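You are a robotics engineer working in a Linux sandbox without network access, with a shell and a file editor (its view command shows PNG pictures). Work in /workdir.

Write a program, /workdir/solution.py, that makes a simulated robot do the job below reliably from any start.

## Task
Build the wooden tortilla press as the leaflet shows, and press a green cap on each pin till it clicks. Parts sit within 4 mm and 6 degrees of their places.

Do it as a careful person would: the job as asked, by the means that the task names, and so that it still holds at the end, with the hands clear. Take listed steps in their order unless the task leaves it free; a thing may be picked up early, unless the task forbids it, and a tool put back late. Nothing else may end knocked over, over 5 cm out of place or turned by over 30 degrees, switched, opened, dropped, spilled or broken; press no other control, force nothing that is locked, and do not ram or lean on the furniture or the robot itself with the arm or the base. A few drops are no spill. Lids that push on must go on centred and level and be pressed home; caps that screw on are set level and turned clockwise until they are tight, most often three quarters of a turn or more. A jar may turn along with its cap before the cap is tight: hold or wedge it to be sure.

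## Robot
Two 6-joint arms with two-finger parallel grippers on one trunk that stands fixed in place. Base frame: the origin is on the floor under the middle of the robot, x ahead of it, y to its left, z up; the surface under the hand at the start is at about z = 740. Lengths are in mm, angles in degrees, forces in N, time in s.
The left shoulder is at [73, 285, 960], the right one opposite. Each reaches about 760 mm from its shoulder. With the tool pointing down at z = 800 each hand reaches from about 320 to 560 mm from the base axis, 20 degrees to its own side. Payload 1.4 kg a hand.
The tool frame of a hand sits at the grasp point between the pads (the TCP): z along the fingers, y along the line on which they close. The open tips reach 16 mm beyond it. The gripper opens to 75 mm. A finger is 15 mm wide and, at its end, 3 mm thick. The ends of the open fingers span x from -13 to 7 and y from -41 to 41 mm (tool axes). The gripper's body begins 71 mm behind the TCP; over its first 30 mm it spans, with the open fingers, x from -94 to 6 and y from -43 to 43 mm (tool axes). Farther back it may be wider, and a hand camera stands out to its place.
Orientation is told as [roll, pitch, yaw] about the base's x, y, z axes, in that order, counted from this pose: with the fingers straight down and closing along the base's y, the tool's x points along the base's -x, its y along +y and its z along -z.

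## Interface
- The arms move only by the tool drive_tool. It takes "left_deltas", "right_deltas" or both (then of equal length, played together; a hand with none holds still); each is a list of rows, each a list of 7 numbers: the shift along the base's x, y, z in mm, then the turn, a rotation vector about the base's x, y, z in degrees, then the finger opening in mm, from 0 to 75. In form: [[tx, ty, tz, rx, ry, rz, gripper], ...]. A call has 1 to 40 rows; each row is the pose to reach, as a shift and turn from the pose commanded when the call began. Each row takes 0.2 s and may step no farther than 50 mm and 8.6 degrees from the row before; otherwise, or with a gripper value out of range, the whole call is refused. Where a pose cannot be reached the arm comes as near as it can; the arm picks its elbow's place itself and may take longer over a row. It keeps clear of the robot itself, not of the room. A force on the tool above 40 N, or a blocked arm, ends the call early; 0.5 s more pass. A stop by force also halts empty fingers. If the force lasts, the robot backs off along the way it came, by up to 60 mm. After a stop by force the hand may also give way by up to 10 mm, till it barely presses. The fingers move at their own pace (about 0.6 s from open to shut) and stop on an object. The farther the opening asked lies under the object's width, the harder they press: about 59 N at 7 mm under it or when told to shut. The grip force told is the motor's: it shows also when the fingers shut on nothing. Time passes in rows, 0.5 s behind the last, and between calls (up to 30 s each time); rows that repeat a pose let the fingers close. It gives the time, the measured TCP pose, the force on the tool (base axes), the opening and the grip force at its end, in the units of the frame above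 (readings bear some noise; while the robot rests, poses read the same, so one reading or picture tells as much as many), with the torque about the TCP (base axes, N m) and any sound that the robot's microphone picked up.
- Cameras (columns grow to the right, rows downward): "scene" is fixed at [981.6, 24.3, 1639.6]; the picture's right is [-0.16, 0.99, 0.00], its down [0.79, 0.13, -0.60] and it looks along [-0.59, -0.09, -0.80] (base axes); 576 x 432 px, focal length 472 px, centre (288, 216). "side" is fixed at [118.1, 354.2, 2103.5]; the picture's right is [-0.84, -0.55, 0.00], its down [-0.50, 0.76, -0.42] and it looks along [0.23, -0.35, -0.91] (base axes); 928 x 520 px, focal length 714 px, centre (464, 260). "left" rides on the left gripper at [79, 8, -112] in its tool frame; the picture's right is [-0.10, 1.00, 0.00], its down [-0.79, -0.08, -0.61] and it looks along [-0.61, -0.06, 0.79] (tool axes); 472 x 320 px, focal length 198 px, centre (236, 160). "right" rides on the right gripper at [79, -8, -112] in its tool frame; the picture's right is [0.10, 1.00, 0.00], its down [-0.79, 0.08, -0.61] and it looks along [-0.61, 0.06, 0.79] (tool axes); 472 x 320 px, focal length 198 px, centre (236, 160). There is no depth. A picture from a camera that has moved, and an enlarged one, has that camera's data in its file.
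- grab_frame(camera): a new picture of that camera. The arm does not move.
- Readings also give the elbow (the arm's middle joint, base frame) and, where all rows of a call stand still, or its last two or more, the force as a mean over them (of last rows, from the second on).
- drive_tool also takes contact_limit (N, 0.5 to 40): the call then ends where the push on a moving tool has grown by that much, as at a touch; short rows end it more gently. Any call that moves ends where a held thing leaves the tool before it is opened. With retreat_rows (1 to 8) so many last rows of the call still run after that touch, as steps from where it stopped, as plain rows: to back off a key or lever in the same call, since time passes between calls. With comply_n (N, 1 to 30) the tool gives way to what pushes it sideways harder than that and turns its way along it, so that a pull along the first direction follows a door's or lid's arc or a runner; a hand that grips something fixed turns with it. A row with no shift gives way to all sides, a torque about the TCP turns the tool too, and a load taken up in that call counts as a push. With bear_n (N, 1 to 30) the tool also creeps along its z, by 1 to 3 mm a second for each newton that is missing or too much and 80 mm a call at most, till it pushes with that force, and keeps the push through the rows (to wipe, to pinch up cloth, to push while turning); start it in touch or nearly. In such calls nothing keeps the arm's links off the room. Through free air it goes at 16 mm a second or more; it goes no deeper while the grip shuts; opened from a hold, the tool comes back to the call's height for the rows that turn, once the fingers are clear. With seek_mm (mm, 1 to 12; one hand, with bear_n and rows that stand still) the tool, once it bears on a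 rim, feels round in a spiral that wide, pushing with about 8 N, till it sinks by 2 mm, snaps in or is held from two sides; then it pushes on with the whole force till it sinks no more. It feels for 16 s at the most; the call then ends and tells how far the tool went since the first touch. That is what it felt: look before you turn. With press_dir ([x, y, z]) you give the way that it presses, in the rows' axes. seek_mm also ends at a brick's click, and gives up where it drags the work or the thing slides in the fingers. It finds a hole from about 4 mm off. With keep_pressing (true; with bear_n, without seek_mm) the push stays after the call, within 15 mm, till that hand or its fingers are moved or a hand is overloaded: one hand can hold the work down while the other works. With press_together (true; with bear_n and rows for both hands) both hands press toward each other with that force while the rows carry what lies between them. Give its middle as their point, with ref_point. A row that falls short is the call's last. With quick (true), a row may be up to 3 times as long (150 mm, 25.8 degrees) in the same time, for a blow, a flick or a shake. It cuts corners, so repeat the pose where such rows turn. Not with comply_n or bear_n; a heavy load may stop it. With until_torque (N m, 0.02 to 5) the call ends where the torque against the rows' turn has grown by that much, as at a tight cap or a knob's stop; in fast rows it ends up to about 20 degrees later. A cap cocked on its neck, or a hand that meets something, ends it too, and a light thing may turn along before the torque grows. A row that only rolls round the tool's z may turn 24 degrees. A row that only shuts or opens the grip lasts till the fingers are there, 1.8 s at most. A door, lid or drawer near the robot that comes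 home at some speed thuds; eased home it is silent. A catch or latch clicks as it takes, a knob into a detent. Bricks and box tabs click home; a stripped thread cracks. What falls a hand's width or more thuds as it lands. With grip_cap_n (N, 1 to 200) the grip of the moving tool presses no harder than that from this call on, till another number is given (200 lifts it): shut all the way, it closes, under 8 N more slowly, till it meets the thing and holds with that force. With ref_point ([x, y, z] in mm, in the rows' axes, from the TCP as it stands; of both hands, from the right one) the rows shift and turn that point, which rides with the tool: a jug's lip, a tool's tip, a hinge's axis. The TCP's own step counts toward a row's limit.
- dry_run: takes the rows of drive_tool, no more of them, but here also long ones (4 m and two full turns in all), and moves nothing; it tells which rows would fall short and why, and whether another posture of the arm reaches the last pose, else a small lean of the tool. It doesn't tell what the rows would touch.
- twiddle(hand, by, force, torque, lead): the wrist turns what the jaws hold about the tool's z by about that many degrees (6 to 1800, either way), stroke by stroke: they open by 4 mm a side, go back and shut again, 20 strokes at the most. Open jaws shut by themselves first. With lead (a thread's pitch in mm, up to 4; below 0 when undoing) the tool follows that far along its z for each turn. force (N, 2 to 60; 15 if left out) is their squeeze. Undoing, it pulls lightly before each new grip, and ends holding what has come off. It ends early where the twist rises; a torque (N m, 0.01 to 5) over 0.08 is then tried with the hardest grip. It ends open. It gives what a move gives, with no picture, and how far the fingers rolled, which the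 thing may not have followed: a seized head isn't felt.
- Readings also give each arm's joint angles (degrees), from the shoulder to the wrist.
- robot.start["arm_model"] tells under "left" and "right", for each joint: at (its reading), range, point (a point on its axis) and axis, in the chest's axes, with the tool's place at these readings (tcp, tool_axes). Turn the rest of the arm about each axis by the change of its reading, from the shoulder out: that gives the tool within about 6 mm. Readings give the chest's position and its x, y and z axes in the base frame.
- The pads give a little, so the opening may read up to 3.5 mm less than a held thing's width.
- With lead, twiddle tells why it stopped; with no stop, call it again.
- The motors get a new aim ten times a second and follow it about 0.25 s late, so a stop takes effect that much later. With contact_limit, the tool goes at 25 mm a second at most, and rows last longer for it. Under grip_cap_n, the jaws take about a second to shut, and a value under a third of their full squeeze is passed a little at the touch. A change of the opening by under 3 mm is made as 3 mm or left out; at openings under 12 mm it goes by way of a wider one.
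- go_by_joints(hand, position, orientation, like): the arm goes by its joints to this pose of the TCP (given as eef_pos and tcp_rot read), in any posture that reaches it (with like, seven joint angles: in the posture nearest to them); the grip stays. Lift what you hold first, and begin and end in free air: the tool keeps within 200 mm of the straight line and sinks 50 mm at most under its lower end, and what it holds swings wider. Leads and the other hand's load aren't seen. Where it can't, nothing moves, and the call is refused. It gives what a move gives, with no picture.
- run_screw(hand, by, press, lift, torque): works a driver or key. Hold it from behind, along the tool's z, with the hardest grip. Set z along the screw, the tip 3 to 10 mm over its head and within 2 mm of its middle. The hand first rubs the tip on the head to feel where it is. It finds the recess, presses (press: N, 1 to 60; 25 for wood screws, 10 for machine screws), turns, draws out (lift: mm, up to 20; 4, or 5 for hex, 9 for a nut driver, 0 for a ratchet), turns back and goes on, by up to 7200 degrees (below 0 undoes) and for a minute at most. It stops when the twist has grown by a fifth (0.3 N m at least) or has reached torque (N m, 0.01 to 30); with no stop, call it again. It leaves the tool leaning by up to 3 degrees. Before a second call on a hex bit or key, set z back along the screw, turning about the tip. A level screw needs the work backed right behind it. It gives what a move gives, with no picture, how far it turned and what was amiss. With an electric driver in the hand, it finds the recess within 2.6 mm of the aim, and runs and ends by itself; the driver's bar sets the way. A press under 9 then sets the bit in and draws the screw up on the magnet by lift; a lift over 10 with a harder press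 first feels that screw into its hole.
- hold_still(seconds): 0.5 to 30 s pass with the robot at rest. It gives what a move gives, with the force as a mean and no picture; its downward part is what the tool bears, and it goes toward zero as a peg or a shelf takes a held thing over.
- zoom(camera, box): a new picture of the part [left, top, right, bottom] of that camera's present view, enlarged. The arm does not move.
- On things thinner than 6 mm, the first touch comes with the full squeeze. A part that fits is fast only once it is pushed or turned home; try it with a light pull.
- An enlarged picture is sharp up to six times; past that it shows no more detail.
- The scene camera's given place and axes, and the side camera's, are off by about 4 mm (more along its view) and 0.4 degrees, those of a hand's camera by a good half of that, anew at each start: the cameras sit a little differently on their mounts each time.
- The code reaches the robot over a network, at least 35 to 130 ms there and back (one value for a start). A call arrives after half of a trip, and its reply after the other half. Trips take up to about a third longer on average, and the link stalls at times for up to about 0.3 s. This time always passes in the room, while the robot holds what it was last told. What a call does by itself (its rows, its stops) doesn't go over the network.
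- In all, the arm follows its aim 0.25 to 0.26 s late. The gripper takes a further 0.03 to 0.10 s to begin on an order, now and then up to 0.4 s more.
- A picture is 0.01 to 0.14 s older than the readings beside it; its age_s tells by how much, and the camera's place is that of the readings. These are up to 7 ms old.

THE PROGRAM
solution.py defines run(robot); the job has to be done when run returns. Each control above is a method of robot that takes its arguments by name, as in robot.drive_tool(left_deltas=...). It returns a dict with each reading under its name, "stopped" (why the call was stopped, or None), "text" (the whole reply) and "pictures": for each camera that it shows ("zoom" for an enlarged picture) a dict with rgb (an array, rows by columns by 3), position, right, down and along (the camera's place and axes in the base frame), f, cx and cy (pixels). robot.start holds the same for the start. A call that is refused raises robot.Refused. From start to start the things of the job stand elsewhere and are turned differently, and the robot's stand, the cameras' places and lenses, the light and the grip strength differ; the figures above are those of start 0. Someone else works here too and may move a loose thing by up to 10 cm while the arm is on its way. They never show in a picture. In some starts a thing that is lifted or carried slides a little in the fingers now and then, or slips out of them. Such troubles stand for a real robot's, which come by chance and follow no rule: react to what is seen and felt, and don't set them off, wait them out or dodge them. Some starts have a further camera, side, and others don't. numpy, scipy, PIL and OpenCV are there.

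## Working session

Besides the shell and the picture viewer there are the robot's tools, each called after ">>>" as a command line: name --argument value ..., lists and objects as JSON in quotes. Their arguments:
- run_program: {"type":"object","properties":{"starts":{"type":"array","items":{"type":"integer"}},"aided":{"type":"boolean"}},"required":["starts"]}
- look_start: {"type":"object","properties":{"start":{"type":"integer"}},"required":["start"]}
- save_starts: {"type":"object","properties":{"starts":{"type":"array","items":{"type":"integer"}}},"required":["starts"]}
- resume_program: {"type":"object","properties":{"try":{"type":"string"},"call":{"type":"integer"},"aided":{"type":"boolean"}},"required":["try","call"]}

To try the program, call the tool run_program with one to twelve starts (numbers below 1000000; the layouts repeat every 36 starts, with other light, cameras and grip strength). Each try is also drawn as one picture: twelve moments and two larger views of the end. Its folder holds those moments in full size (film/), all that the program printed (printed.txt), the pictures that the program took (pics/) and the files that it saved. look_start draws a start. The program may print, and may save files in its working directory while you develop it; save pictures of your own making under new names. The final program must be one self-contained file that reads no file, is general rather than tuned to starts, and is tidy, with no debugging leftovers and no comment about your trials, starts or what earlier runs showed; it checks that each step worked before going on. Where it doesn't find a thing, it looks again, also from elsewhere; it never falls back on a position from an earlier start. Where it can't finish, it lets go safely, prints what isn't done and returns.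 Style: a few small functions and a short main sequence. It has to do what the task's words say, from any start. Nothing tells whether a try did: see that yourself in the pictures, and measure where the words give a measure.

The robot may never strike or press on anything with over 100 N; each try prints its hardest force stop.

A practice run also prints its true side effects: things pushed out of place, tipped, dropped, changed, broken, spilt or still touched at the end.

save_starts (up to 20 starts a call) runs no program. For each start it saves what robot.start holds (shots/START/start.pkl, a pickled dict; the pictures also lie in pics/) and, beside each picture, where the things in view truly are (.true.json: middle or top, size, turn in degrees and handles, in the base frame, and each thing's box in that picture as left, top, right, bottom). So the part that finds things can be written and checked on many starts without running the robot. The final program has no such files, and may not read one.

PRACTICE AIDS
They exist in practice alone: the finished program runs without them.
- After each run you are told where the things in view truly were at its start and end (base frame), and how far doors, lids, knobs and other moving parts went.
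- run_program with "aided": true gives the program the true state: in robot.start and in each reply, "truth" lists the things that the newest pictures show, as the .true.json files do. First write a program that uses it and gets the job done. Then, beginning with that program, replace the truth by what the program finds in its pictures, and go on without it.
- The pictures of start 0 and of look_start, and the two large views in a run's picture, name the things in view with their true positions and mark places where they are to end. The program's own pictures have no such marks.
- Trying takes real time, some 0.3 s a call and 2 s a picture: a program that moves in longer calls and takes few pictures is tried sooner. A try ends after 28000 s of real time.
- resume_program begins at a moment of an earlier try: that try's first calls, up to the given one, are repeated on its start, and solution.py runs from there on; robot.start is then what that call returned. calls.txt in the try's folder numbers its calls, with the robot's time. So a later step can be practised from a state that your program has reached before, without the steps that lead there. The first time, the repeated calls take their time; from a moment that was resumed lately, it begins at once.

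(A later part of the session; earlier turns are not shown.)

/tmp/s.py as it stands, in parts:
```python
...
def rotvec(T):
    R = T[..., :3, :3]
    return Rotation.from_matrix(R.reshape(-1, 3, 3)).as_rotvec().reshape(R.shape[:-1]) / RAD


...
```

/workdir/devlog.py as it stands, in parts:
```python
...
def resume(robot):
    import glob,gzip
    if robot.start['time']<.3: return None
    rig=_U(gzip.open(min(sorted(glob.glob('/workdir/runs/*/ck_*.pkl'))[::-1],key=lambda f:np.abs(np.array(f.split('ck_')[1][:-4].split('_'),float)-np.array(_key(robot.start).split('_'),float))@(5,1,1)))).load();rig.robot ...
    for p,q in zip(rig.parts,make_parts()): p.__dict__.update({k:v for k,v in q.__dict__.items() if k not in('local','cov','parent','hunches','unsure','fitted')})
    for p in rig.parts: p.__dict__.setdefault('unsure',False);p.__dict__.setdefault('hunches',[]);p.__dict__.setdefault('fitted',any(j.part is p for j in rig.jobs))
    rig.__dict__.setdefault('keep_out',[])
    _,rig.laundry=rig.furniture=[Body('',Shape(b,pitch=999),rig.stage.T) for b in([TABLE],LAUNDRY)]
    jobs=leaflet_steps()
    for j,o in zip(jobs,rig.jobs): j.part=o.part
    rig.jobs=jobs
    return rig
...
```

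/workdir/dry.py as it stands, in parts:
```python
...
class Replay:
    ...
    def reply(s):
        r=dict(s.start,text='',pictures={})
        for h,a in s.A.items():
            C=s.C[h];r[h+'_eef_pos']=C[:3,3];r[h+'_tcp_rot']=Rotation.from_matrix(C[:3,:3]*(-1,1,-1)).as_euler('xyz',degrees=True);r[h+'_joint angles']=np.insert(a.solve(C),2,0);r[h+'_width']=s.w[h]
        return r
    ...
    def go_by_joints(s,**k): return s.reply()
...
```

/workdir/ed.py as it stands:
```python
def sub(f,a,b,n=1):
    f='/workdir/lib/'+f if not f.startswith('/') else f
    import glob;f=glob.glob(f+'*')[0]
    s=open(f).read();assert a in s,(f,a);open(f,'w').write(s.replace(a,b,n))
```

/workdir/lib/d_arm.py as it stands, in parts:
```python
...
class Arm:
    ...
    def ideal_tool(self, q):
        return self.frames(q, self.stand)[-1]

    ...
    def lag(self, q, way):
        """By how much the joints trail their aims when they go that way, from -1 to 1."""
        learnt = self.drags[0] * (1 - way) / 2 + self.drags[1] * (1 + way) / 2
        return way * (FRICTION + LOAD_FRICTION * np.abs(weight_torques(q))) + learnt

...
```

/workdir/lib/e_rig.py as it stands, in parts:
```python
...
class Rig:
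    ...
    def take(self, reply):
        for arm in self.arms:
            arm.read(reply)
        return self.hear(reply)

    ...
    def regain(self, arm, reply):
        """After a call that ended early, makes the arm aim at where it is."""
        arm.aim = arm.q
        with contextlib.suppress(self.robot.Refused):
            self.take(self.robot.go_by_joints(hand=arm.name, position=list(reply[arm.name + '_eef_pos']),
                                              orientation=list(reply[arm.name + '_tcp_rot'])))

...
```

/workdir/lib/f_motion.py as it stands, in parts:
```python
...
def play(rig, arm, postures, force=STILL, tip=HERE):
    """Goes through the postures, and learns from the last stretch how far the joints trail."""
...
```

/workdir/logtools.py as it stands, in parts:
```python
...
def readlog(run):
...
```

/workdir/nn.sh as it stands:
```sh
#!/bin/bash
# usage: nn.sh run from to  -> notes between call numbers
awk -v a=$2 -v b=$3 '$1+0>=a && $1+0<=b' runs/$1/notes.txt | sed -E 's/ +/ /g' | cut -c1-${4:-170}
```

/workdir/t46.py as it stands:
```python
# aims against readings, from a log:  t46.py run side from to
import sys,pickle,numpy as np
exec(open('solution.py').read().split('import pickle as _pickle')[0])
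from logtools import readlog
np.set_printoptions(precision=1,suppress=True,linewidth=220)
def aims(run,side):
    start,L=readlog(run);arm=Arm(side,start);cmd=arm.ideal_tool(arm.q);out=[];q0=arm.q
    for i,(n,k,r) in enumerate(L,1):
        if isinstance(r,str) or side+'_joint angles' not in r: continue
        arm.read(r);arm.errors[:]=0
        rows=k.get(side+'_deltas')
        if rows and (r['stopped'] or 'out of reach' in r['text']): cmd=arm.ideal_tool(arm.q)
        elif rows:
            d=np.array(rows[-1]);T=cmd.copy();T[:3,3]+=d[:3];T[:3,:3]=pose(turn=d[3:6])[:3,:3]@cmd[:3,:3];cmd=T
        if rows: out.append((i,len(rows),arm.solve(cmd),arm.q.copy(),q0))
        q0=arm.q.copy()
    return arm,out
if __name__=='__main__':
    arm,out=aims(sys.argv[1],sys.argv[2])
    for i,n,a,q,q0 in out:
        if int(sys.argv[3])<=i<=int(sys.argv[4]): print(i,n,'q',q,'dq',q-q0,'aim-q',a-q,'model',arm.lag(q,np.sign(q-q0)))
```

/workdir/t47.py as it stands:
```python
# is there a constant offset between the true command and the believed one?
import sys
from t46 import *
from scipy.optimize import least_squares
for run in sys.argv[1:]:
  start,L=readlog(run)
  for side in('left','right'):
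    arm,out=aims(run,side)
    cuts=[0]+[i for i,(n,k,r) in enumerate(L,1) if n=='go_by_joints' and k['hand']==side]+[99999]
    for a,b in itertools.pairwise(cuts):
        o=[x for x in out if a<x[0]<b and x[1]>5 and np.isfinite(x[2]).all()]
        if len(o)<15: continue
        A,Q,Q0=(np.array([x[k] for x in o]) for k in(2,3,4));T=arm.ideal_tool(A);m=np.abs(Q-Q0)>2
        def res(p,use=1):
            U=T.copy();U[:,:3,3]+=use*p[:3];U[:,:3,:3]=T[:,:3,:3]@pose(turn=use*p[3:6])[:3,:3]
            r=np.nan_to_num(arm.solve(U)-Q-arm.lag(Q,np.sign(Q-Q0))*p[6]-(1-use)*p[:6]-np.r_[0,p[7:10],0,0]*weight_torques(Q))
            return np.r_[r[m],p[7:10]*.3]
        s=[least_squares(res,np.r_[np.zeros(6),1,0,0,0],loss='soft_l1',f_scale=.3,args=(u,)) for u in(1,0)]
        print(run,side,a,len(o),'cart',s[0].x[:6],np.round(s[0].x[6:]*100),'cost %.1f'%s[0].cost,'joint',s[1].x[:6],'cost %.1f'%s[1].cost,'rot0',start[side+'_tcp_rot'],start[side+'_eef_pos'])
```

```bash
cd /workdir && cat > t48.py <<'E'
import sys
from t46 import *
arm,out=aims(sys.argv[1],sys.argv[2])
for i,n,a,q,q0 in out:
    if int(sys.argv[3])<=i<=int(sys.argv[4]) and n>5 and (np.abs(q-q0)[1:4]>1.5).all():
        U=arm.ideal_tool(q+arm.lag(q,np.clip(q-q0,-1,1)));T=arm.ideal_tool(a)
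        print(i,n,'q',q,'off',(U-T)[:3,3],rotvec(U@inv(T)))
E
python3 t48.py 031_start22 left 0 700; echo; python3 t48.py 031_start22 right 380 700; python3 - <<'E'
from logtools import readlog
s,L=readlog('031_start22')
for i in (426,427,428,431): print(i,L[i-1][0],{k:(v[-1] if 'deltas' in k else v) for k,v in L[i-1][1].items()},L[i-1][2]['right_eef_pos'],L[i-1][2]['right_joint angles'],L[i-1][2]['time'])
import numpy as np
np.set_printoptions(precision=1,suppress=True)
print(np.array(L[426][1]['right_deltas']))
E
```

```text
1 13 q [-24.7  -9.3  99.1  71.2  90.6   1.2] off [-2.2  0.7  1.2] [0.3 0.3 0.9]
28 14 q [ 6.  36.1 71.8 61.2 61.3 87. ] off [-1.5  0.1 -2.4] [0.3 0.2 0.1]
34 9 q [-19.2  31.3  78.8  62.4  63.3  89. ] off [-1.7 -1.  -2.5] [-0.2  0.8  0.1]
40 16 q [-25.1 -10.1 100.   69.9  90.    0.1] off [-0.1  0.3  0.1] [ 0.  -0.1  0.2]
63 23 q [ 40.1  28.9  78.1  54.8 108.5 -71.9] off [-0.8  0.8 -1.9] [0.1 0.2 0.2]
66 8 q [ 54.4  10.3 110.9  51.1 116.9 -59.9] off [ 0.1 -0.5 -1.5] [ 0.   0.4 -0. ]
69 10 q [ 20.4  24.4  89.1  53.6 114.9 -76.2] off [-1.7  0.6 -2.8] [ 0.   0.4 -0.1]
72 9 q [ 36.8  38.2  63.7  51.  116.2 -76. ] off [-0.1  0.5 -2.1] [ 0.2 -0.2  0.4]
75 23 q [-24.9  -9.8  99.8  70.2  90.    0.1] off [ 0.6 -0.2 -0.1] [-0.1  0.2  0. ]
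76 12 q [ 34.3   5.6 125.   40.6 105.7  16.9] off [-0.2  0.5 -0.6] [0.1 0.3 0.2]
88 12 q [-24.9 -10.3 100.3  69.8  90.   -0.1] off [-1.  -0.6 -2.3] [-0.   0.3 -0.1]
329 13 q [-7.9 46.3 81.3 62.9 79.5 38.7] off [-1.   0.4 -1.9] [-0.2  0.2 -0. ]
334 12 q [-5.9 48.3 88.3 53.2 80.8 40.4] off [ 0.1  0.7 -0.5] [ 0.3  0.2 -0.1]
336 9 q [-6.  43.6 86.  60.5 80.8 40.4] off [-2.1  0.1 -4.3] [-0.   0.5  0.1]
391 11 q [ 59.6  49.8  94.8 -29.1 147.7  24.1] off [-0.1  0.2 -2.5] [0.1 0.1 0.2]
400 11 q [  4.8  53.9  66.4  50.2 107.5  67.8] off [-0.9 -0.3 -0. ] [-0.4  0.3 -0.2]
402 10 q [  4.8  51.7  61.7  58.5 107.6  67.8] off [-12.1  -1.3 -27. ] [-0.3  4.1 -0.2]
406 14 q [ 11.5  26.1 107.9  32.1 104.6  52.2] off [-7.3 -4.7  3.7] [-1.3  0.9 -1. ]
410 7 q [ 11.7  28.8 110.1  27.5 104.6  52.3] off [-12.8  -1.5 -11.4] [-0.8  3.2  0.1]
414 11 q [ 13.7  22.6 108.8  35.9 105.1  54.4] off [-2.4 -0.1 -3.2] [0.1 0.6 0. ]
418 13 q [-25.  -10.   99.9  70.3  89.9   0.3] off [-0.4 -0.6 -2.2] [-0.3  0.4  0.2]
512 20 q [ 51.1  60.5  58.1  77.9  99.7 -30.2] off [ 0.   2.3 -6.9] [ 1.3 -0.2  0.4]
525 9 q [ 50.   55.9  66.3  73.6  98.5 -32. ] off [  0.1  -0.5 -15.6] [0.3 0.4 0.2]
533 6 q [ 18.1  54.2  53.8  62.1  70.6 110.2] off [ -3.1   0.9 -13.9] [-0.9  2.3 -0. ]
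586 11 q [ 15.   53.2  54.9  63.   68.3 106.8] off [  0.5   2.6 -12.3] [-0.4  1.2  0.2]
592 18 q [-24.9  -9.6 100.7  69.9  90.7   0.6] off [ 0.6  0.9 -6. ] [-0.2  1.1  0.9]
660 17 q [ 37.9  29.  106.   33.4  97.4  40.3] off [-1.6  3.4 -8.7] [1.  1.6 0.7]
668 9 q [ 37.2  31.9 100.8  37.5  97.8  39.4] off [ 0.5  2.4 -9.2] [0.8 1.3 0.5]
671 24 q [ 2.8 72.7 44.5 32.8 34.9 24.5] off [ 5.2  5.3 -4.6] [ 0.4 -0.5 -0.5]
700 6 q [ 2.7 71.6 47.3 33.6 34.3 22.9] off [ -1.3   1.  -12.1] [ 0.6  2.  -0.6]

419 37 q [ 58.9  55.   71.5   3.8 103.8  11.9] off [-1.7  7.6  5.1] [ 0.9 -0.5 -0.1]
423 12 q [ 57.5  66.9  55.2   8.7 103.8  11.1] off [-2.4 -0.7 -4.6] [-0.3  0.4  0.2]
431 30 q [ 21.3  54.9  58.6  42.3  46.1 -57.8] off [-16.3 -13.  -11.5] [-4.2  3.5 -1.1]
459 11 q [ 18.1  53.7  64.   43.   44.9 -63.1] off [ -7.4  -2.1 -12. ] [-1.   2.   0.1]
464 25 q [ 19.6  15.1 139.6 -13.3 103.3  14.6] off [ 4.   2.7 11.2] [ 0.6 -1.7  0.2]
469 12 q [ 17.8  26.6 134.4 -19.7 102.2  14.4] off [-3.   0.8 -2.3] [0.1 0.8 0.3]
471 9 q [ 17.8  17.6 132.5  -9.3 102.2  14.4] off [-3.9 -0.  -4.4] [-0.2  0.7  0.1]
511 30 q [-25.2 -10.1 100.2  69.6  89.9   0.1] off [-5.3  2.7 -0.8] [1.1 1.  0.3]
593 14 q [  5.7  12.7 142.6 -14.   95.    4.7] off [-1.5 -1.  -0.7] [-0.   0.6 -0.4]
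598 12 q [  5.3  24.8 137.8 -23.   94.7   4.6] off [-3.6 -1.1 -2.2] [ 0.1  0.7 -0.3]
601 9 q [  5.3  15.4 135.1 -10.6  94.8   4.6] off [-3.1  0.  -4.2] [-0.1  0.9  0.1]
619 6 q [ 32.6  20.  118.5   5.7 110.8  26.7] off [-4.7 -0.2 -4.5] [-0.4  0.7  0.2]
630 11 q [ 29.9  21.  107.9  14.6 109.1  24.4] off [ 0.9  0.3 -1.2] [ 0.2 -0.1  0.1]
636 15 q [  5.4  17.2 124.2  24.1  93.3   5.9] off [-0.3 -0.7  9.9] [ 0.4 -0.5  0.1]
643 9 q [  5.   19.4 120.3  26.7  92.7   4.8] off [-2.3  0.2 -2.1] [-0.1  0.4 -0. ]
647 20 q [ 51.3  50.1  73.7  45.3 101.8  48.5] off [-2.3  3.7  4.2] [-0.4  0.   0.4]
651 7 q [ 51.   52.1  75.6  41.6 102.   48.8] off [-3.5  1.8 -0.9] [0.4 0.9 1. ]
659 23 q [-25.2 -10.4 100.2  70.1  89.7  -0.3] off [ 0.   0.5 -0.1] [ 0.  -0.   0.3]
677 8 q [ 53.6  49.7  88.4 -10.1 131.2  42.4] off [-2.6 -0.7 -2.5] [0.1 0.2 0.5]
426 drive_tool {'right_deltas': [0.0, 0.0, 0.0, -2.4765451523934557e-15, -6.282744671737949e-15, -2.1288794210468343e-15, 0.0]} [435.6, 237.4, 797.7] [57.7, 66.8, 0.0, 55.1, 8.6, 103.4, 11.2] 534.9
427 drive_tool {'right_deltas': [16.420287027691415, 16.85138207955012, 110.8168899477846, 7.652668379446174, -5.293906888953607, -0.8240934091645014, 0.0]} [430.8, 227.6, 823.7] [57.6, 63.6, 0.0, 53.7, 16.2, 103.5, 11.2] 538.0
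428 go_by_joints {'hand': 'right', 'position': [430.8, 227.6, 823.7], 'orientation': [-1.4, -47.9, 41.3]} [430.0, 227.2, 822.6] [57.6, 63.6, 0.0, 53.7, 16.4, 103.4, 10.9] 538.8
431 drive_tool {'right_deltas': [126.40838149237271, -232.94188004325213, 57.61794675173405, 4.0246998106251395, -5.576826215754265, 49.98926377838256, 0.0]} [543.3, -16.2, 859.3] [21.3, 54.9, 0.0, 58.6, 42.3, 46.1, -57.8] 545.7
[[  9.6  11.3  32.6   3.8  -2.6  -0.4   0. ]
 [ 18.2  20.9  66.4   7.7  -5.2  -0.8   0. ]
 [ 18.1  20.4  71.7   7.7  -5.2  -0.8   0. ]
 [ 18.1  19.7  77.8   7.6  -5.3  -0.8   0. ]
 [ 17.9  19.1  83.9   7.6  -5.3  -0.8   0. ]
 [ 17.6  18.6  90.    7.6  -5.3  -0.8   0. ]
 [ 17.3  18.   96.1   7.6  -5.3  -0.8   0. ]
 [ 17.   17.5 102.2   7.6  -5.3  -0.8   0. ]
 [ 16.7  17.  108.4   7.6  -5.3  -0.8   0. ]
 [ 16.4  16.9 110.8   7.7  -5.3  -0.8   0. ]]
```

```bash
cd /workdir && sed -i "s/    cuts=\[0\]+\[i for i,(n,k,r) in enumerate(L,1) if n=='go_by_joints' and k\['hand'\]==side\]/    cuts=[0]+[i for i,(n,k,r) in enumerate(L,1) if n=='go_by_joints']/; s/,'rot0'.*//; s/'cost %.1f'%s\[1\].cost\$/'cost %.1f'%s[1].cost)/" t47.py && python3 t47.py 029_start85 029_start80 029_start79 031_start22 | cut -c1-110; echo both; sed "s/if rows and (r\['stopped'\] or 'out of reach' in r\['text'\]):/if r['stopped'] or rows and 'out of reach' in r['text']:/" -i t46.py;  python3 t47.py 029_start85 029_start80 031_start22 | cut -c1-110
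```

```text
029_start85 left 0 25 cart [ 0.6  0.1  1.1 -0.   0.1 -0. ] [87. -1. -9. 37.] cost 5.6 joint [ 0.1  0.1  0.5 -0
029_start85 left 132 53 cart [-0.9 -0.4  0.3  0.   0.  -0. ] [ 97.  -4.  -2. -31.] cost 12.1 joint [-0.1  0.5 
029_start85 left 481 46 cart [ 0.5  0.4  0.2 -0.   0.1 -0.1] [95. -3. -4. 17.] cost 3.4 joint [-0.   0.  -1.5 
029_start85 right 481 45 cart [ 2.9  2.3 -1.6 -0.5  0.2  0.4] [108.  -0.  -5. -13.] cost 5.9 joint [ 0.   0.1 
029_start80 left 0 20 cart [ 0.2 -0.  -0.3 -0.  -0.1  0. ] [103.  -1.  -1. -33.] cost 2.9 joint [ 0.   0.1  1.
029_start80 left 220 39 cart [-0.1  0.9 -1.2 -0.1  0.1  0. ] [107.  -1.  -2.  -8.] cost 6.2 joint [-0.   0.4 -
029_start80 right 0 38 cart [ 0.6  0.8 -0.1 -0.1 -0.  -0.3] [ 96.  -2.  -2. -29.] cost 6.5 joint [-0.1  0.2  0
029_start80 right 220 94 cart [ 6.6 -2.3  1.6  0.5 -0.3 -0.1] [99. -3. -9.  2.] cost 16.9 joint [ 0.5 -0.8  1.
029_start79 left 0 27 cart [-0.5 -0.  -0.5 -0.   0.  -0.1] [ 99.  -2.   4. -38.] cost 5.4 joint [-0.  -0.1 -1.
029_start79 left 404 56 cart [-0.1  0.6  1.   0.1 -0.  -0.2] [ 95.  -5.  -3. -17.] cost 10.6 joint [ 0.1  0.4 
029_start79 right 0 60 cart [-0.1 -0.  -0.2 -0.1 -0.1 -0. ] [ 99.  -2.   4. -39.] cost 12.9 joint [ 0.   0.1  
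029_start79 right 404 86 cart [ 2.   0.1  1.7 -0.   0.   0. ] [92. -3. -5.  0.] cost 13.3 joint [-0.   0.1  0.
031_start22 left 0 29 cart [-0.4 -0.2 -0.4 -0.1  0.1 -0. ] [108.  -2.  -1. -49.] cost 5.7 joint [-0.   0.2  0.
031_start22 left 428 23 cart [ 1.2  0.7 -5.3 -0.6  1.  -0.5] [104.  -3.  -6.  39.] cost 5.3 joint [  0.3  -0.1
031_start22 left 750 42 cart [ 9.3  4.3  2.2 -1.1 -1.8  2.1] [103.  -4.  -2.  30.] cost 4.9 joint [ 0.1 -1.   
031_start22 right 0 61 cart [ 0.2  0.6  0.4  0.   0.  -0.1] [95. -1. -2. 21.] cost 13.9 joint [-0.1 -0.  -1.9 
031_start22 right 428 42 cart [-1.2  0.7  1.  -0.2  0.2 -0. ] [101.  -4.  -5.  10.] cost 9.3 joint [-0.1  0.3 
031_start22 right 750 44 cart [-9.8  1.8 10.7 -0.4 -0.4 -0.6] [118. -10.  25. -50.] cost 5.2 joint [-0.8  4.2 
both
029_start85 left 0 25 cart [ 0.6  0.1  1.1 -0.   0.1 -0. ] [87. -1. -9. 37.] cost 5.6 joint [ 0.1  0.1  0.5 -0
029_start85 left 132 53 cart [-0.9 -0.4  0.3  0.   0.  -0. ] [ 97.  -4.  -2. -31.] cost 12.1 joint [-0.1  0.5 
029_start85 left 481 46 cart [ 0.5  0.4  0.2 -0.   0.1 -0.1] [95. -3. -4. 17.] cost 3.4 joint [-0.   0.  -1.5 
029_start85 right 481 45 cart [ 0.3  0.9 -0.8 -0.1  0.1 -0. ] [108.  -0.  -5. -13.] cost 5.9 joint [-0.1  0.2 
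029_start80 left 0 20 cart [ 0.2 -0.  -0.3 -0.  -0.1  0. ] [103.  -1.  -1. -33.] cost 2.9 joint [ 0.   0.1  1.
029_start80 left 220 39 cart [-0.1  0.9 -1.2 -0.1  0.1  0. ] [107.  -1.  -2.  -8.] cost 6.2 joint [-0.   0.4 -
029_start80 right 0 38 cart [ 0.6  0.8 -0.1 -0.1 -0.  -0.3] [ 96.  -2.  -2. -29.] cost 6.5 joint [-0.1  0.2  0
029_start80 right 220 94 cart [ 1.1  0.2  1.9 -0.1 -0.   0.1] [99. -3. -9.  2.] cost 16.9 joint [ 0.   0.4 -0.
031_start22 left 0 29 cart [-0.4 -0.2 -0.4 -0.1  0.1 -0. ] [108.  -2.  -1. -49.] cost 5.7 joint [-0.   0.2  0.
031_start22 left 428 23 cart [-0.3 -0.4  1.3 -0.   0.1 -0. ] [105.  -3.  -5.  37.] cost 3.5 joint [ 0.1  0.  -
031_start22 left 750 42 cart [ 9.3  4.3  2.2 -1.1 -1.8  2.1] [103.  -4.  -2.  30.] cost 4.9 joint [ 0.1 -1.   
031_start22 right 0 61 cart [ 0.2  0.6  0.4  0.   0.  -0.1] [95. -1. -2. 21.] cost 13.9 joint [-0.1 -0.  -1.9 
031_start22 right 428 42 cart [-1.2  0.7  1.  -0.2  0.2 -0. ] [101.  -4.  -5.  10.] cost 9.3 joint [-0.1  0.3 
031_start22 right 750 44 cart [-4.  -2.2  0.  -0.1  0.1 -0.2] [118. -10.  25. -50.] cost 5.2 joint [ 0.1  0.8 
```

```bash
cd /workdir && python3 - <<'E'
from ed import sub
sub('e_r', """                for arm in paths:
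                    self.regain(arm, reply)
""", """                for arm in self.arms if reply['stopped'] else paths:
                    arm.aim, arm.adrift = arm.q, arm in paths
                for arm in paths:
                    self.regain(arm)
""")
sub('e_r', """    def regain(self, arm, reply):
        \"\"\"After a call that ended early, makes the arm aim at where it is.\"\"\"
        arm.aim = arm.q
        with contextlib.suppress(self.robot.Refused):
            self.take(self.robot.go_by_joints(hand=arm.name, position=list(reply[arm.name + '_eef_pos']),
                                              orientation=list(reply[arm.name + '_tcp_rot'])))
""", """    def regain(self, arm):
        \"\"\"A call that ends early leaves the arm's aim in doubt; makes it aim at where it is, if the robot agrees.\"\"\"
        with contextlib.suppress(self.robot.Refused):
            aim, (position, orientation) = arm.q, arm.told
            self.take(self.robot.go_by_joints(hand=arm.name, position=list(position), orientation=list(orientation)))
            arm.aim, arm.adrift = aim, False
""")
sub('d_a', """        self.q, self.width = q, reply[self.name + '_width']
""", """        self.q, self.width = q, reply[self.name + '_width']
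        self.told = reply[self.name + '_eef_pos'], reply[self.name + '_tcp_rot']
""")
sub('d_a', """        self.aim = self.q

""", """        self.aim, self.adrift = self.q, False

""")
sub('f_m', """    play(rig, arm, np.vstack([path[1:-1], last]))
""", """    play(rig, arm, np.vstack([path[1:-1], last]))
    if arm.adrift and not arm.held:
        rig.regain(arm)
""")
sub('f_m', """    way, rest = np.sign(change), arm.q""", """    change = change / max(1, np.abs(change).max() / 6)
    way, rest = np.sign(change), arm.q""")
E
sed -i "s/    rig.__dict__.setdefault('keep_out',\[\])/&\n    for a in rig.arms: a.__dict__.setdefault('adrift',False)/" devlog.py
grep -n -E "JOB|SETBACK|STOPPED|CHECKPOINT|TEXT" runs/031_start19/notes.txt | cut -c1-200
```

```text
1:5 JOB tall post (21.8, -112, 54.1) 0
30:78 CHECKPOINT tall post 114.4
31:78 JOB short post (21.8, 112, 41.5) 0
52:130 CHECKPOINT short post 182.7
53:130 JOB short post (-21.8, 112, 41.5) 0
105:279 SETBACK the short post does not go in
106:279 JOB short post (-21.8, 112, 41.5) 1
140:382 CHECKPOINT short post 458.9
141:382 JOB tall post (-21.8, -112, 54.1) 0
167:448 CHECKPOINT tall post 550.5
168:448 JOB lid (0, 0, 28) 0
217:575 CHECKPOINT lid 662.1
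218:575 JOB pin (-0.8, 112, 61.3) 0
243:622 CHECKPOINT pin 722.2
244:622 JOB lever (0, 11.5, 86) 0
274:706 CHECKPOINT lever 801.8
275:706 JOB pin (-0.8, -112, 86.3) 0
298:747 CHECKPOINT pin 851.2
299:747 JOB cap (40.2, 112, 61.3) 0
320:790 TEXT ['heard: snap']
325:802 CHECKPOINT cap 940.1
326:802 JOB cap (40.2, -112, 86.3) 0
383:944 SETBACK the cap does not go in
384:944 JOB cap (40.2, -112, 86.3) 1
403:990 TEXT ['heard: snap']
408:1002 CHECKPOINT cap 1164.0
```

```bash
cd /workdir && ./nn.sh 031_start19 130 382 130; echo; ./nn.sh 031_start19 802 1002 130
```

```text
130 CHECKPOINT short post 182.7
130 JOB short post (-21.8, 112, 41.5) 0
130 plan short post 4.71 0 [(0, 1, 250), (2, 1, 250)] 2
136 confirm short post 0.82 474 [ 0. -0.1 -0.1 -0.4 -0.6 0.7] [0.1 0.1 0.1 0.1 0.1 0.3]
138 arrive [ 0.3 -0.3 0.4 0.1 0. -0.1]
139 width 31.4
143 confirm short post 0.81 333 [-1.1 -0.6 1.8 0.6 0.2 0.4] [0.3 0.1 0.1 0.1 0.2 0.4]
143 plan short post 3.2 0 [(0, 1, 376), (2, 1, 376)] 2
148 confirm short post 0.79 364 [ 1.9 -0.4 -1.6 -0.2 -1.8 -0.6] [0.2 0.1 0.1 0.1 0.2 0.3]
152 confirm short post 0.78 301 [-0.3 -0. 0.1 -0.1 -0.7 -0.2] [0.2 0. 0.1 0.1 0.2 0.3]
154 lined up [ 0.2 0.1 26.4 0. -0.3 -0.3] [ 0. -0. 0.]
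155 step [-0.7 -0.1 23. -0.1 -0.3 -0.4]
156 step [-1. 0.1 22.6 -0.4 -0.2 -0.8]
160 confirm short post 0.79 259 [-1.1 -0.1 0.7 0. 1.1 0. ] [0.3 0.1 0.1 0.1 0.5 0.3]
163 lined up [-0.4 0. 26.1 0.3 0.5 0.9] [0.3 0. 0. ]
164 step [-0.1 -1.4 24.8 -0.6 0.5 0.4]
168 confirm short post 0.76 296 [-0.5 -0. 1.1 -0.1 2.5 -0. ] [0.2 0.1 0.1 0.1 0.2 0.3]
175 lined up [-0. -0.1 27.4 -0.1 1.6 0.7] [-0.4 0.2 0. ]
176 step [ 0.7 -1.1 27. -0.6 1.7 0.3]
180 confirm short post 0.79 317 [ 0.1 0.1 -0.2 -0.2 -1. 0.1] [0.2 0.1 0.1 0.1 0.2 0.3]
187 lined up [-0.5 -0.3 28.6 -0.7 -1.4 0.1] [0.5 0.8 0. ]
188 step [-2.4 -3.7 26.7 -1.4 -1. 0.1]
192 confirm short post 0.81 293 [-0.4 -0.1 0.4 0.1 -1.1 -0. ] [0.2 0.1 0.1 0.1 0.4 0.3]
193 lined up [-0.7 -0.8 25.4 -0.5 -0.2 -0.8] [0.7 1. 0. ]
194 step [-2.8 -1.9 26.1 -0.9 0.1 -0.9]
198 confirm short post 0.79 296 [-0.4 -0. 0.5 0. -0.2 -0.1] [0.2 0.1 0.1 0.1 0.5 0.3]
205 lined up [-0.9 0.5 26.5 0.9 0.8 -0. ] [ 0.2 -0.7 0. ]
206 step [-1.8 0.3 25.9 0.4 0.9 -0.5]
210 confirm short post 0.79 291 [ 0.4 0. -0.3 -0. 0.1 0.2] [0.2 0.1 0.1 0.1 0.4 0.3]
217 lined up [ 0.2 -0.1 26.6 1. 0.9 0.7] [-1.3 0.3 0. ]
218 step [-1. -1. 25.9 0.1 1. -0.1]
223 confirm short post 0.77 321 [ 0.3 0. 0.6 0.1 -1.2 0.1] [0.2 0.1 0.1 0.1 0.1 0.3]
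224 lined up [-1.1 -0.3 27.5 -0.2 -0.8 -0.3] [0.9 0.9 0. ]
225 step [-1.9 -1.5 25.7 -0.4 -0.6 -0.4]
229 confirm short post 0.78 298 [-0.2 -0. -0.3 -0. 0. -0. ] [0.2 0.1 0.1 0.1 0.5 0.3]
236 lined up [-1. 0.5 26.4 1.1 0.6 0.1] [ 1.2 -1.4 0. ]
237 step [-2. 0.5 24.5 -0.3 0.8 -1.3]
241 confirm short post 0.8 267 [ 0.6 0.1 -1.8 -0.2 1.7 -0.1] [0.3 0.1 0.2 0.1 0.5 0.3]
248 lined up [ 1.2 -1.2 25.6 -1.1 0.6 -0.1] [-1.1 1.2 0. ]
249 step [-1.5 0. 20.5 -1.2 -0.1 -0. ]
250 step [-2.1 -0.3 15.1 -0.2 -0.1 -0.1]
251 step [-1.8 -0.6 9. -0.4 0.3 -0.2]
252 step [-1.9 -1.1 6.6 -0.3 0.3 -0.2]
253 step [-1.8 -1. 6.4 -0.3 0.3 -0.2]
257 confirm short post 0.62 229 [-0. 0.1 0.1 0.2 0.7 -0.1] [0.4 0.1 0.1 0.1 0.7 0.3]
257 again short post 0.77 221 [-1.8 -0. -0.6 0.1 -2.4 0.4] [0.6 0.7 0.7 0.7 0.8 0.7 0.8 0.6 0.6 0.6 0.6 0.7]
264 lined up [-2.3 0.2 10.7 0.4 -0.4 -1. ] [-0.6 0.6 0. ]
265 step [-0.4 -0.4 4.9 -0.3 -0.2 0.2]
266 step [-0.4 0.2 4.3 0.3 0.3 -0.1]
270 confirm short post 0.79 242 [ 0.2 -0. -0.9 0.1 -0.5 0.1] [0.3 0.1 0.1 0.1 0.5 0.3]
277 lined up [-0.5 0.2 6.5 0.6 0.2 0. ] [-0.4 -0.2 -0. ]
278 step [-2.1 0.7 3.3 0.4 0.5 0.2]
279 step [-1.1 0.1 3.2 0.4 0.6 0.2]
279 SETBACK the short post does not go in
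279 JOB short post (-21.8, 112, 41.5) 1
283 confirm short post 0.72 396 [-0.3 -0. 1.3 -0.1 -0.9 -0.8] [0.2 0.1 0.1 0.1 0.2 0.4]
283 plan short post 3.24 0 [(0, 1, 376), (2, 1, 376)] 2
287 confirm short post 0.76 289 [ 0.1 0. -0.3 -0.3 0. 0.2] [0.2 0.1 0.1 0.1 0.2 0.4]
292 confirm short post 0.72 371 [-0.2 -0. -0.8 0.2 1.1 0.1] [0.2 0. 0.1 0.1 0.1 0.3]
299 lined up [-1.8 0.2 30. -0.5 0.3 0.3] [ 0. -0. 0.]
300 step [-1.3 -0.2 29.2 -0.6 0.3 0.3]
305 confirm short post 0.73 352 [ 0.7 0. -0.3 0.1 0.3 -0. ] [0.2 0. 0.1 0.1 0.2 0.3]
312 lined up [-1.5 -0.1 28.6 0.5 0.6 0.3] [0.1 0.2 0. ]
313 step [-3. 0.1 26.7 -0.2 0.8 -0.5]
317 confirm short post 0.77 313 [ 0.5 0. -0.6 -0. -0.4 0. ] [0.2 0. 0.1 0.1 0.4 0.3]
318 lined up [-0.4 -0.2 26.2 0.4 0.5 -0. ] [0. 0. 0.]
319 step [-1.7 -0.2 25.9 -0.1 0.5 -0.5]
323 confirm short post 0.78 317 [ 0.4 -0. -1.2 -0.1 1. -0. ] [0.2 0. 0.1 0.1 0.4 0.3]
330 lined up [-0.1 -0.9 25.4 1. 1.6 0.6] [-0.3 0.9 0. ]
331 step [-0.9 -1.3 23.6 0.2 1.6 -0. ]
336 confirm short post 0.74 358 [ 1.1 0.1 0.2 0.1 -2.6 -0. ] [0.2 0. 0.1 0.1 0.1 0.3]
343 lined up [ 1.5 1. 26.9 0. -2. -0.9] [-1.1 -0.3 -0. ]
344 step [ 0.9 -0.2 24.7 -0.2 -1.9 -0.9]
345 step [ 0.9 -0.6 23.8 -0.1 -1.8 -0.7]
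349 confirm short post 0.77 297 [ 0.4 0.1 0.4 0.1 -2.2 0.1] [0.2 0. 0.1 0.1 0.2 0.3]
356 lined up [-2.1 -0.1 27.7 0.2 -0.5 -0.8] [0.9 0.9 0. ]
357 step [-3.2 -0.4 27.4 -0.7 -0.3 -1.7]
362 confirm short post 0.67 379 [ 0.6 -0. 0.3 0.1 -2.1 0.1] [0.2 0.1 0.1 0.1 0.1 0.3]
362 again short post 0.8 366 [ 0. -0.1 -4.8 -0.3 5.1 0.5] [0.7 0.7 0.7 0.6 0.7 0.7 0.6 0.7 0.7 0.6 0.6 0.7 0.7 0.7 0.7 0.7 0.5 0.7
369 lined up [ 0.5 0.1 26.8 -1.9 1.1 1.4] [-0.1 -0.3 -0. ]
370 step [-0.3 -0.5 24.6 -2.9 1. 0.6]
371 step [-0.2 0.7 17.8 -0.4 -0.2 0.6]
372 step [ 0. -0. 13.2 -0.3 -0.2 0.2]
373 step [ 0.1 -0.3 5.1 -0.2 -0.2 0.1]
374 step [-0.1 0.4 0.1 -0.1 -0.3 0. ]
374 sideways [-0.1 0.4 -0.1]
381 confirm short post 0.81 366 [ 1.4 -0.2 -0.5 0.1 0.6 0.3] [0.2 0.1 0.1 0.1 0.3 0.3]
381 miss short post [-0.5 -0.4 0. 0. -0.3 0.3]
382 CHECKPOINT short post 458.9
382 JOB tall post (-21.8, -112, 54.1) 0
382 plan tall post 8.94 0 [(0, 1, 107), (223, 1, 107), (223, 0, 89), (1, 0, 89)] 21

802 CHECKPOINT cap 940.1
802 JOB cap (40.2, -112, 86.3) 0
802 plan cap 6.72 0 [(0, 1, 11), (5, 1, 11)] 2
807 confirm cap 0.86 282 [-0.6 0.2 0.3 -0.6 0.9 -0.2] [0.1 0.1 0.2 0.6 0.4 0.3]
810 arrive [-1. -0. 0.8 -0.2 -0.3 -0.2]
811 width 19.6
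814 confirm cap 0.87 172 [ 1.3 0.7 0.7 -0.2 0. 0.6] [0.3 0.1 0.3 0.6 0.5 0.5]
814 plan cap 6.22 0 [(0, 1, 224), (5, 1, 224)] 2
815 brace left 3.12 [ 0.9 -0.2 -0.4] [ 0. 0.9 -0.5] [ 50.2 32.7 121.4 -36.6 120.7 49.2]
820 confirm pin 0.87 228 [-0.1 -0.1 -0.1 -5. -0. 0.1] [0.1 0.1 0.1 0.7 0.2 0.1]
827 width 20.5 [ 0.1 -0.8 -0. 0.4 0. 1.3]
832 confirm cap 0.81 280 [-0.8 -0. 0.6 -0.2 -0. 0.1] [0.1 0.1 0.1 0.5 0.4 0.4]
837 confirm cap 0.81 236 [ 0.1 -0. -0.3 -0. 0.3 -0.1] [0.1 0.1 0.1 0.4 0.4 0.3]
844 lined up [14.5 -0.1 0.2 1.1 0.3 -0.2] [-0. 0. 0.]
845 step [13.3 -1.6 0.8 1. 0.6 0.2]
850 confirm cap 0.8 253 [-0.6 -0. 0.4 -0.1 0. -0. ] [0.1 0.1 0.1 0.4 0.4 0.3]
850 lined up [13.9 -0.1 -0.2 -0.1 0.3 -0.6] [ 0. -0. 0.]
851 step [11.8 -1.7 0.4 -0.2 0.8 -0. ]
852 step [11.7 -1.9 0.6 -0.3 0.9 0.7]
857 confirm cap 0.77 247 [ 0.2 0.1 -0.2 0. -0.2 0. ] [0.1 0.1 0.1 0.4 0.4 0.3]
857 lined up [14.5 0.2 -0.4 -0.2 -0.1 0.3] [-0. 0.3 -0.2]
858 step [12.2 -2.2 -0.1 -0.5 0.4 0.2]
859 step [12. -2.4 0.3 -0.5 0.5 0.5]
864 confirm cap 0.79 249 [ 0.2 -0.1 -0.1 0. -0.1 0.2] [0.1 0.1 0.1 0.4 0.4 0.3]
865 lined up [15.3 -0.1 0.1 -0.3 -0.3 0.4] [-0. 0.2 -0.6]
866 step [11.9 -1.2 -0.3 -0.5 0.4 0.4]
867 step [12. -1.3 0.3 -0.5 0.5 0.8]
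872 confirm cap 0.81 255 [-0.1 0. -0. -0. -0.1 0.1] [0.1 0.1 0.1 0.4 0.4 0.3]
875 lined up [15.8 0. -1.1 0.2 0. -0.1] [-0. 0.5 -0.4]
876 step [13.1 -1.1 -1.5 -0. 0.6 0.2]
877 step [12.7 -2.1 0.9 0.2 0.8 0.9]
882 confirm cap 0.76 258 [ 0.4 0.1 -0.2 0.1 0.5 -0.1] [0.1 0.1 0.1 0.4 0.4 0.3]
883 lined up [16. -0.1 -0.3 0.4 0.1 0.2] [ 0. -0.3 -0.3]
884 step [12.9 -1.3 0.3 0.4 0.8 0.3]
885 step [12.9 -1.8 0.8 0.4 0.9 0.7]
890 confirm cap 0.78 263 [-0.3 -0.1 0.1 -0.1 -0.1 -0. ] [0.1 0.1 0.1 0.4 0.4 0.3]
897 lined up [13.5 0.1 0.5 1.2 0.4 -0.9] [ 0. -0.7 0.9]
898 step [11.8 -0.4 1.3 -0.1 0.5 1. ]
903 confirm cap 0.81 264 [-0.1 0.1 0.2 0.1 0.1 0. ] [0.1 0.1 0.1 0.4 0.4 0.3]
905 lined up [14.8 -0. 0.5 -0.9 -0.6 -0. ] [ 0. -0.5 0.1]
906 step [11.5 -2.1 0.8 -1.2 0.1 0.1]
907 step [11.3 -2.1 1.1 -1.2 0.2 0.5]
912 confirm cap 0.78 233 [-0.1 -0. -0.2 0.1 -0.8 -0.1] [0.1 0.1 0.1 0.4 0.4 0.3]
914 lined up [13. -0.7 -0.7 -0.1 -0.9 -0.3] [-0. 0.3 -1. ]
915 step [10.1 -1.8 -1.2 -0.3 -0.3 0.4]
916 step [ 9.5 -0.8 -1. -0.2 -1.3 1.6]
921 confirm cap 0.8 249 [ 0.6 0.1 -0.1 0. 0.3 0.1] [0.1 0.1 0.1 0.4 0.4 0.3]
923 lined up [10.9 0.8 -1.6 -0.5 0.6 0.6] [-0. 1.6 0.3]
924 step [ 7.8 0.1 -1.8 -0.1 -1. 1. ]
925 step [ 6. 0.8 -0.8 -0.1 -1.3 1.5]
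930 confirm cap 0.79 235 [-0.4 -0.1 0.2 -0.1 -0.2 0. ] [0.1 0.1 0.1 0.4 0.4 0.3]
932 lined up [ 9.7 -0.9 0.4 -1. -0.8 0.3] [ 0. -0.6 -1.2]
933 step [ 7.3 -0.9 -0.3 -0.4 -1.3 1.4]
934 step [ 6.8 -1.2 0. -0.4 -1.6 1.3]
939 confirm cap 0.81 239 [-0.5 -0.1 0.2 -0.1 0.5 -0. ] [0.1 0.1 0.1 0.4 0.4 0.3]
942 lined up [ 9.6 0.8 -0.6 0.1 0.9 0.1] [-0. 1.1 0.4]
943 step [ 7.3 0.3 -0.2 -0. -1. 1.4]
944 step [ 6.2 0.2 0.1 -0.1 -1.3 1.3]
944 SETBACK the cap does not go in
944 JOB cap (40.2, -112, 86.3) 1
952 confirm cap 0.83 322 [ 0.3 0.1 0.1 0. 0.1 -0.1] [0.1 0.1 0.1 0.5 0.3 0.3]
952 plan cap 6.2 0 [(0, 1, 224), (5, 1, 224)] 2
953 brace left 2.67 [ 0.9 -0.2 -0.3] [-0. 0.9 -0.5] [ 53.4 37.5 122.9 -50.1 131.1 49.2]
958 confirm pin 0.76 194 [-1.4 0.4 -1.6 -4.2 -0.4 0. ] [0.1 0.1 0.1 0.8 0.2 0.1]
963 width 20.5 [-0.3 -0.6 -0.9 -0.2 0.2 0.3]
968 confirm cap 0.82 297 [ 0.4 0.1 -0.2 -0.1 -0.6 0. ] [0.1 0.1 0.1 0.5 0.4 0.3]
973 confirm cap 0.82 259 [ 0.2 -0. -0.2 0.1 -0. 0. ] [0.1 0.1 0.1 0.4 0.4 0.3]
980 lined up [14.7 0.5 -0.5 1.4 0.3 -0.1] [-0. 0. 0.]
981 step [10.5 -0.8 0.1 1.5 1.2 0.1]
982 step [ 4.4 0.4 -0.2 0. -0.2 0.3]
983 step [ 0. 0.2 0.7 0.2 -0.5 0.5]
983 sideways [-0. 0.5 -0.5]
984 push 4.0 [-3.1 0.4 0.3 0.1 0.5 -0.2] False
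985 push 6.0 [-3.8 0.6 -0.1 0.1 0.6 -0.2] False
986 push 8.0 [-4.7 0.7 -0.5 0.2 0.8 -0.3] False
987 push 10.0 [-4.6 0.5 -1.2 0.5 0.5 0. ] False
988 push 12.0 [-5. 0.2 -1.2 0.5 0.5 -0.1] False
989 push 14.0 [-5.1 0.2 -1.2 0.5 0.5 -0.2] False
990 TEXT ['heard: snap']
990 push 16.0 [-5.7 0.6 -1.2 0.6 0.7 -0. ] True
991 push 6 [-3.8 1. -0.6 0.6 0.2 0.4] True
1001 confirm cap 0.87 207 [ 0.2 -0.5 0.3 0.8 0.8 0.6] [0.1 0.1 0.1 0.6 0.5 0.6]
1001 miss cap [ 0.3 0.2 -0.6 0. -0.1 1.4]
1002 CHECKPOINT cap 1164.0
```

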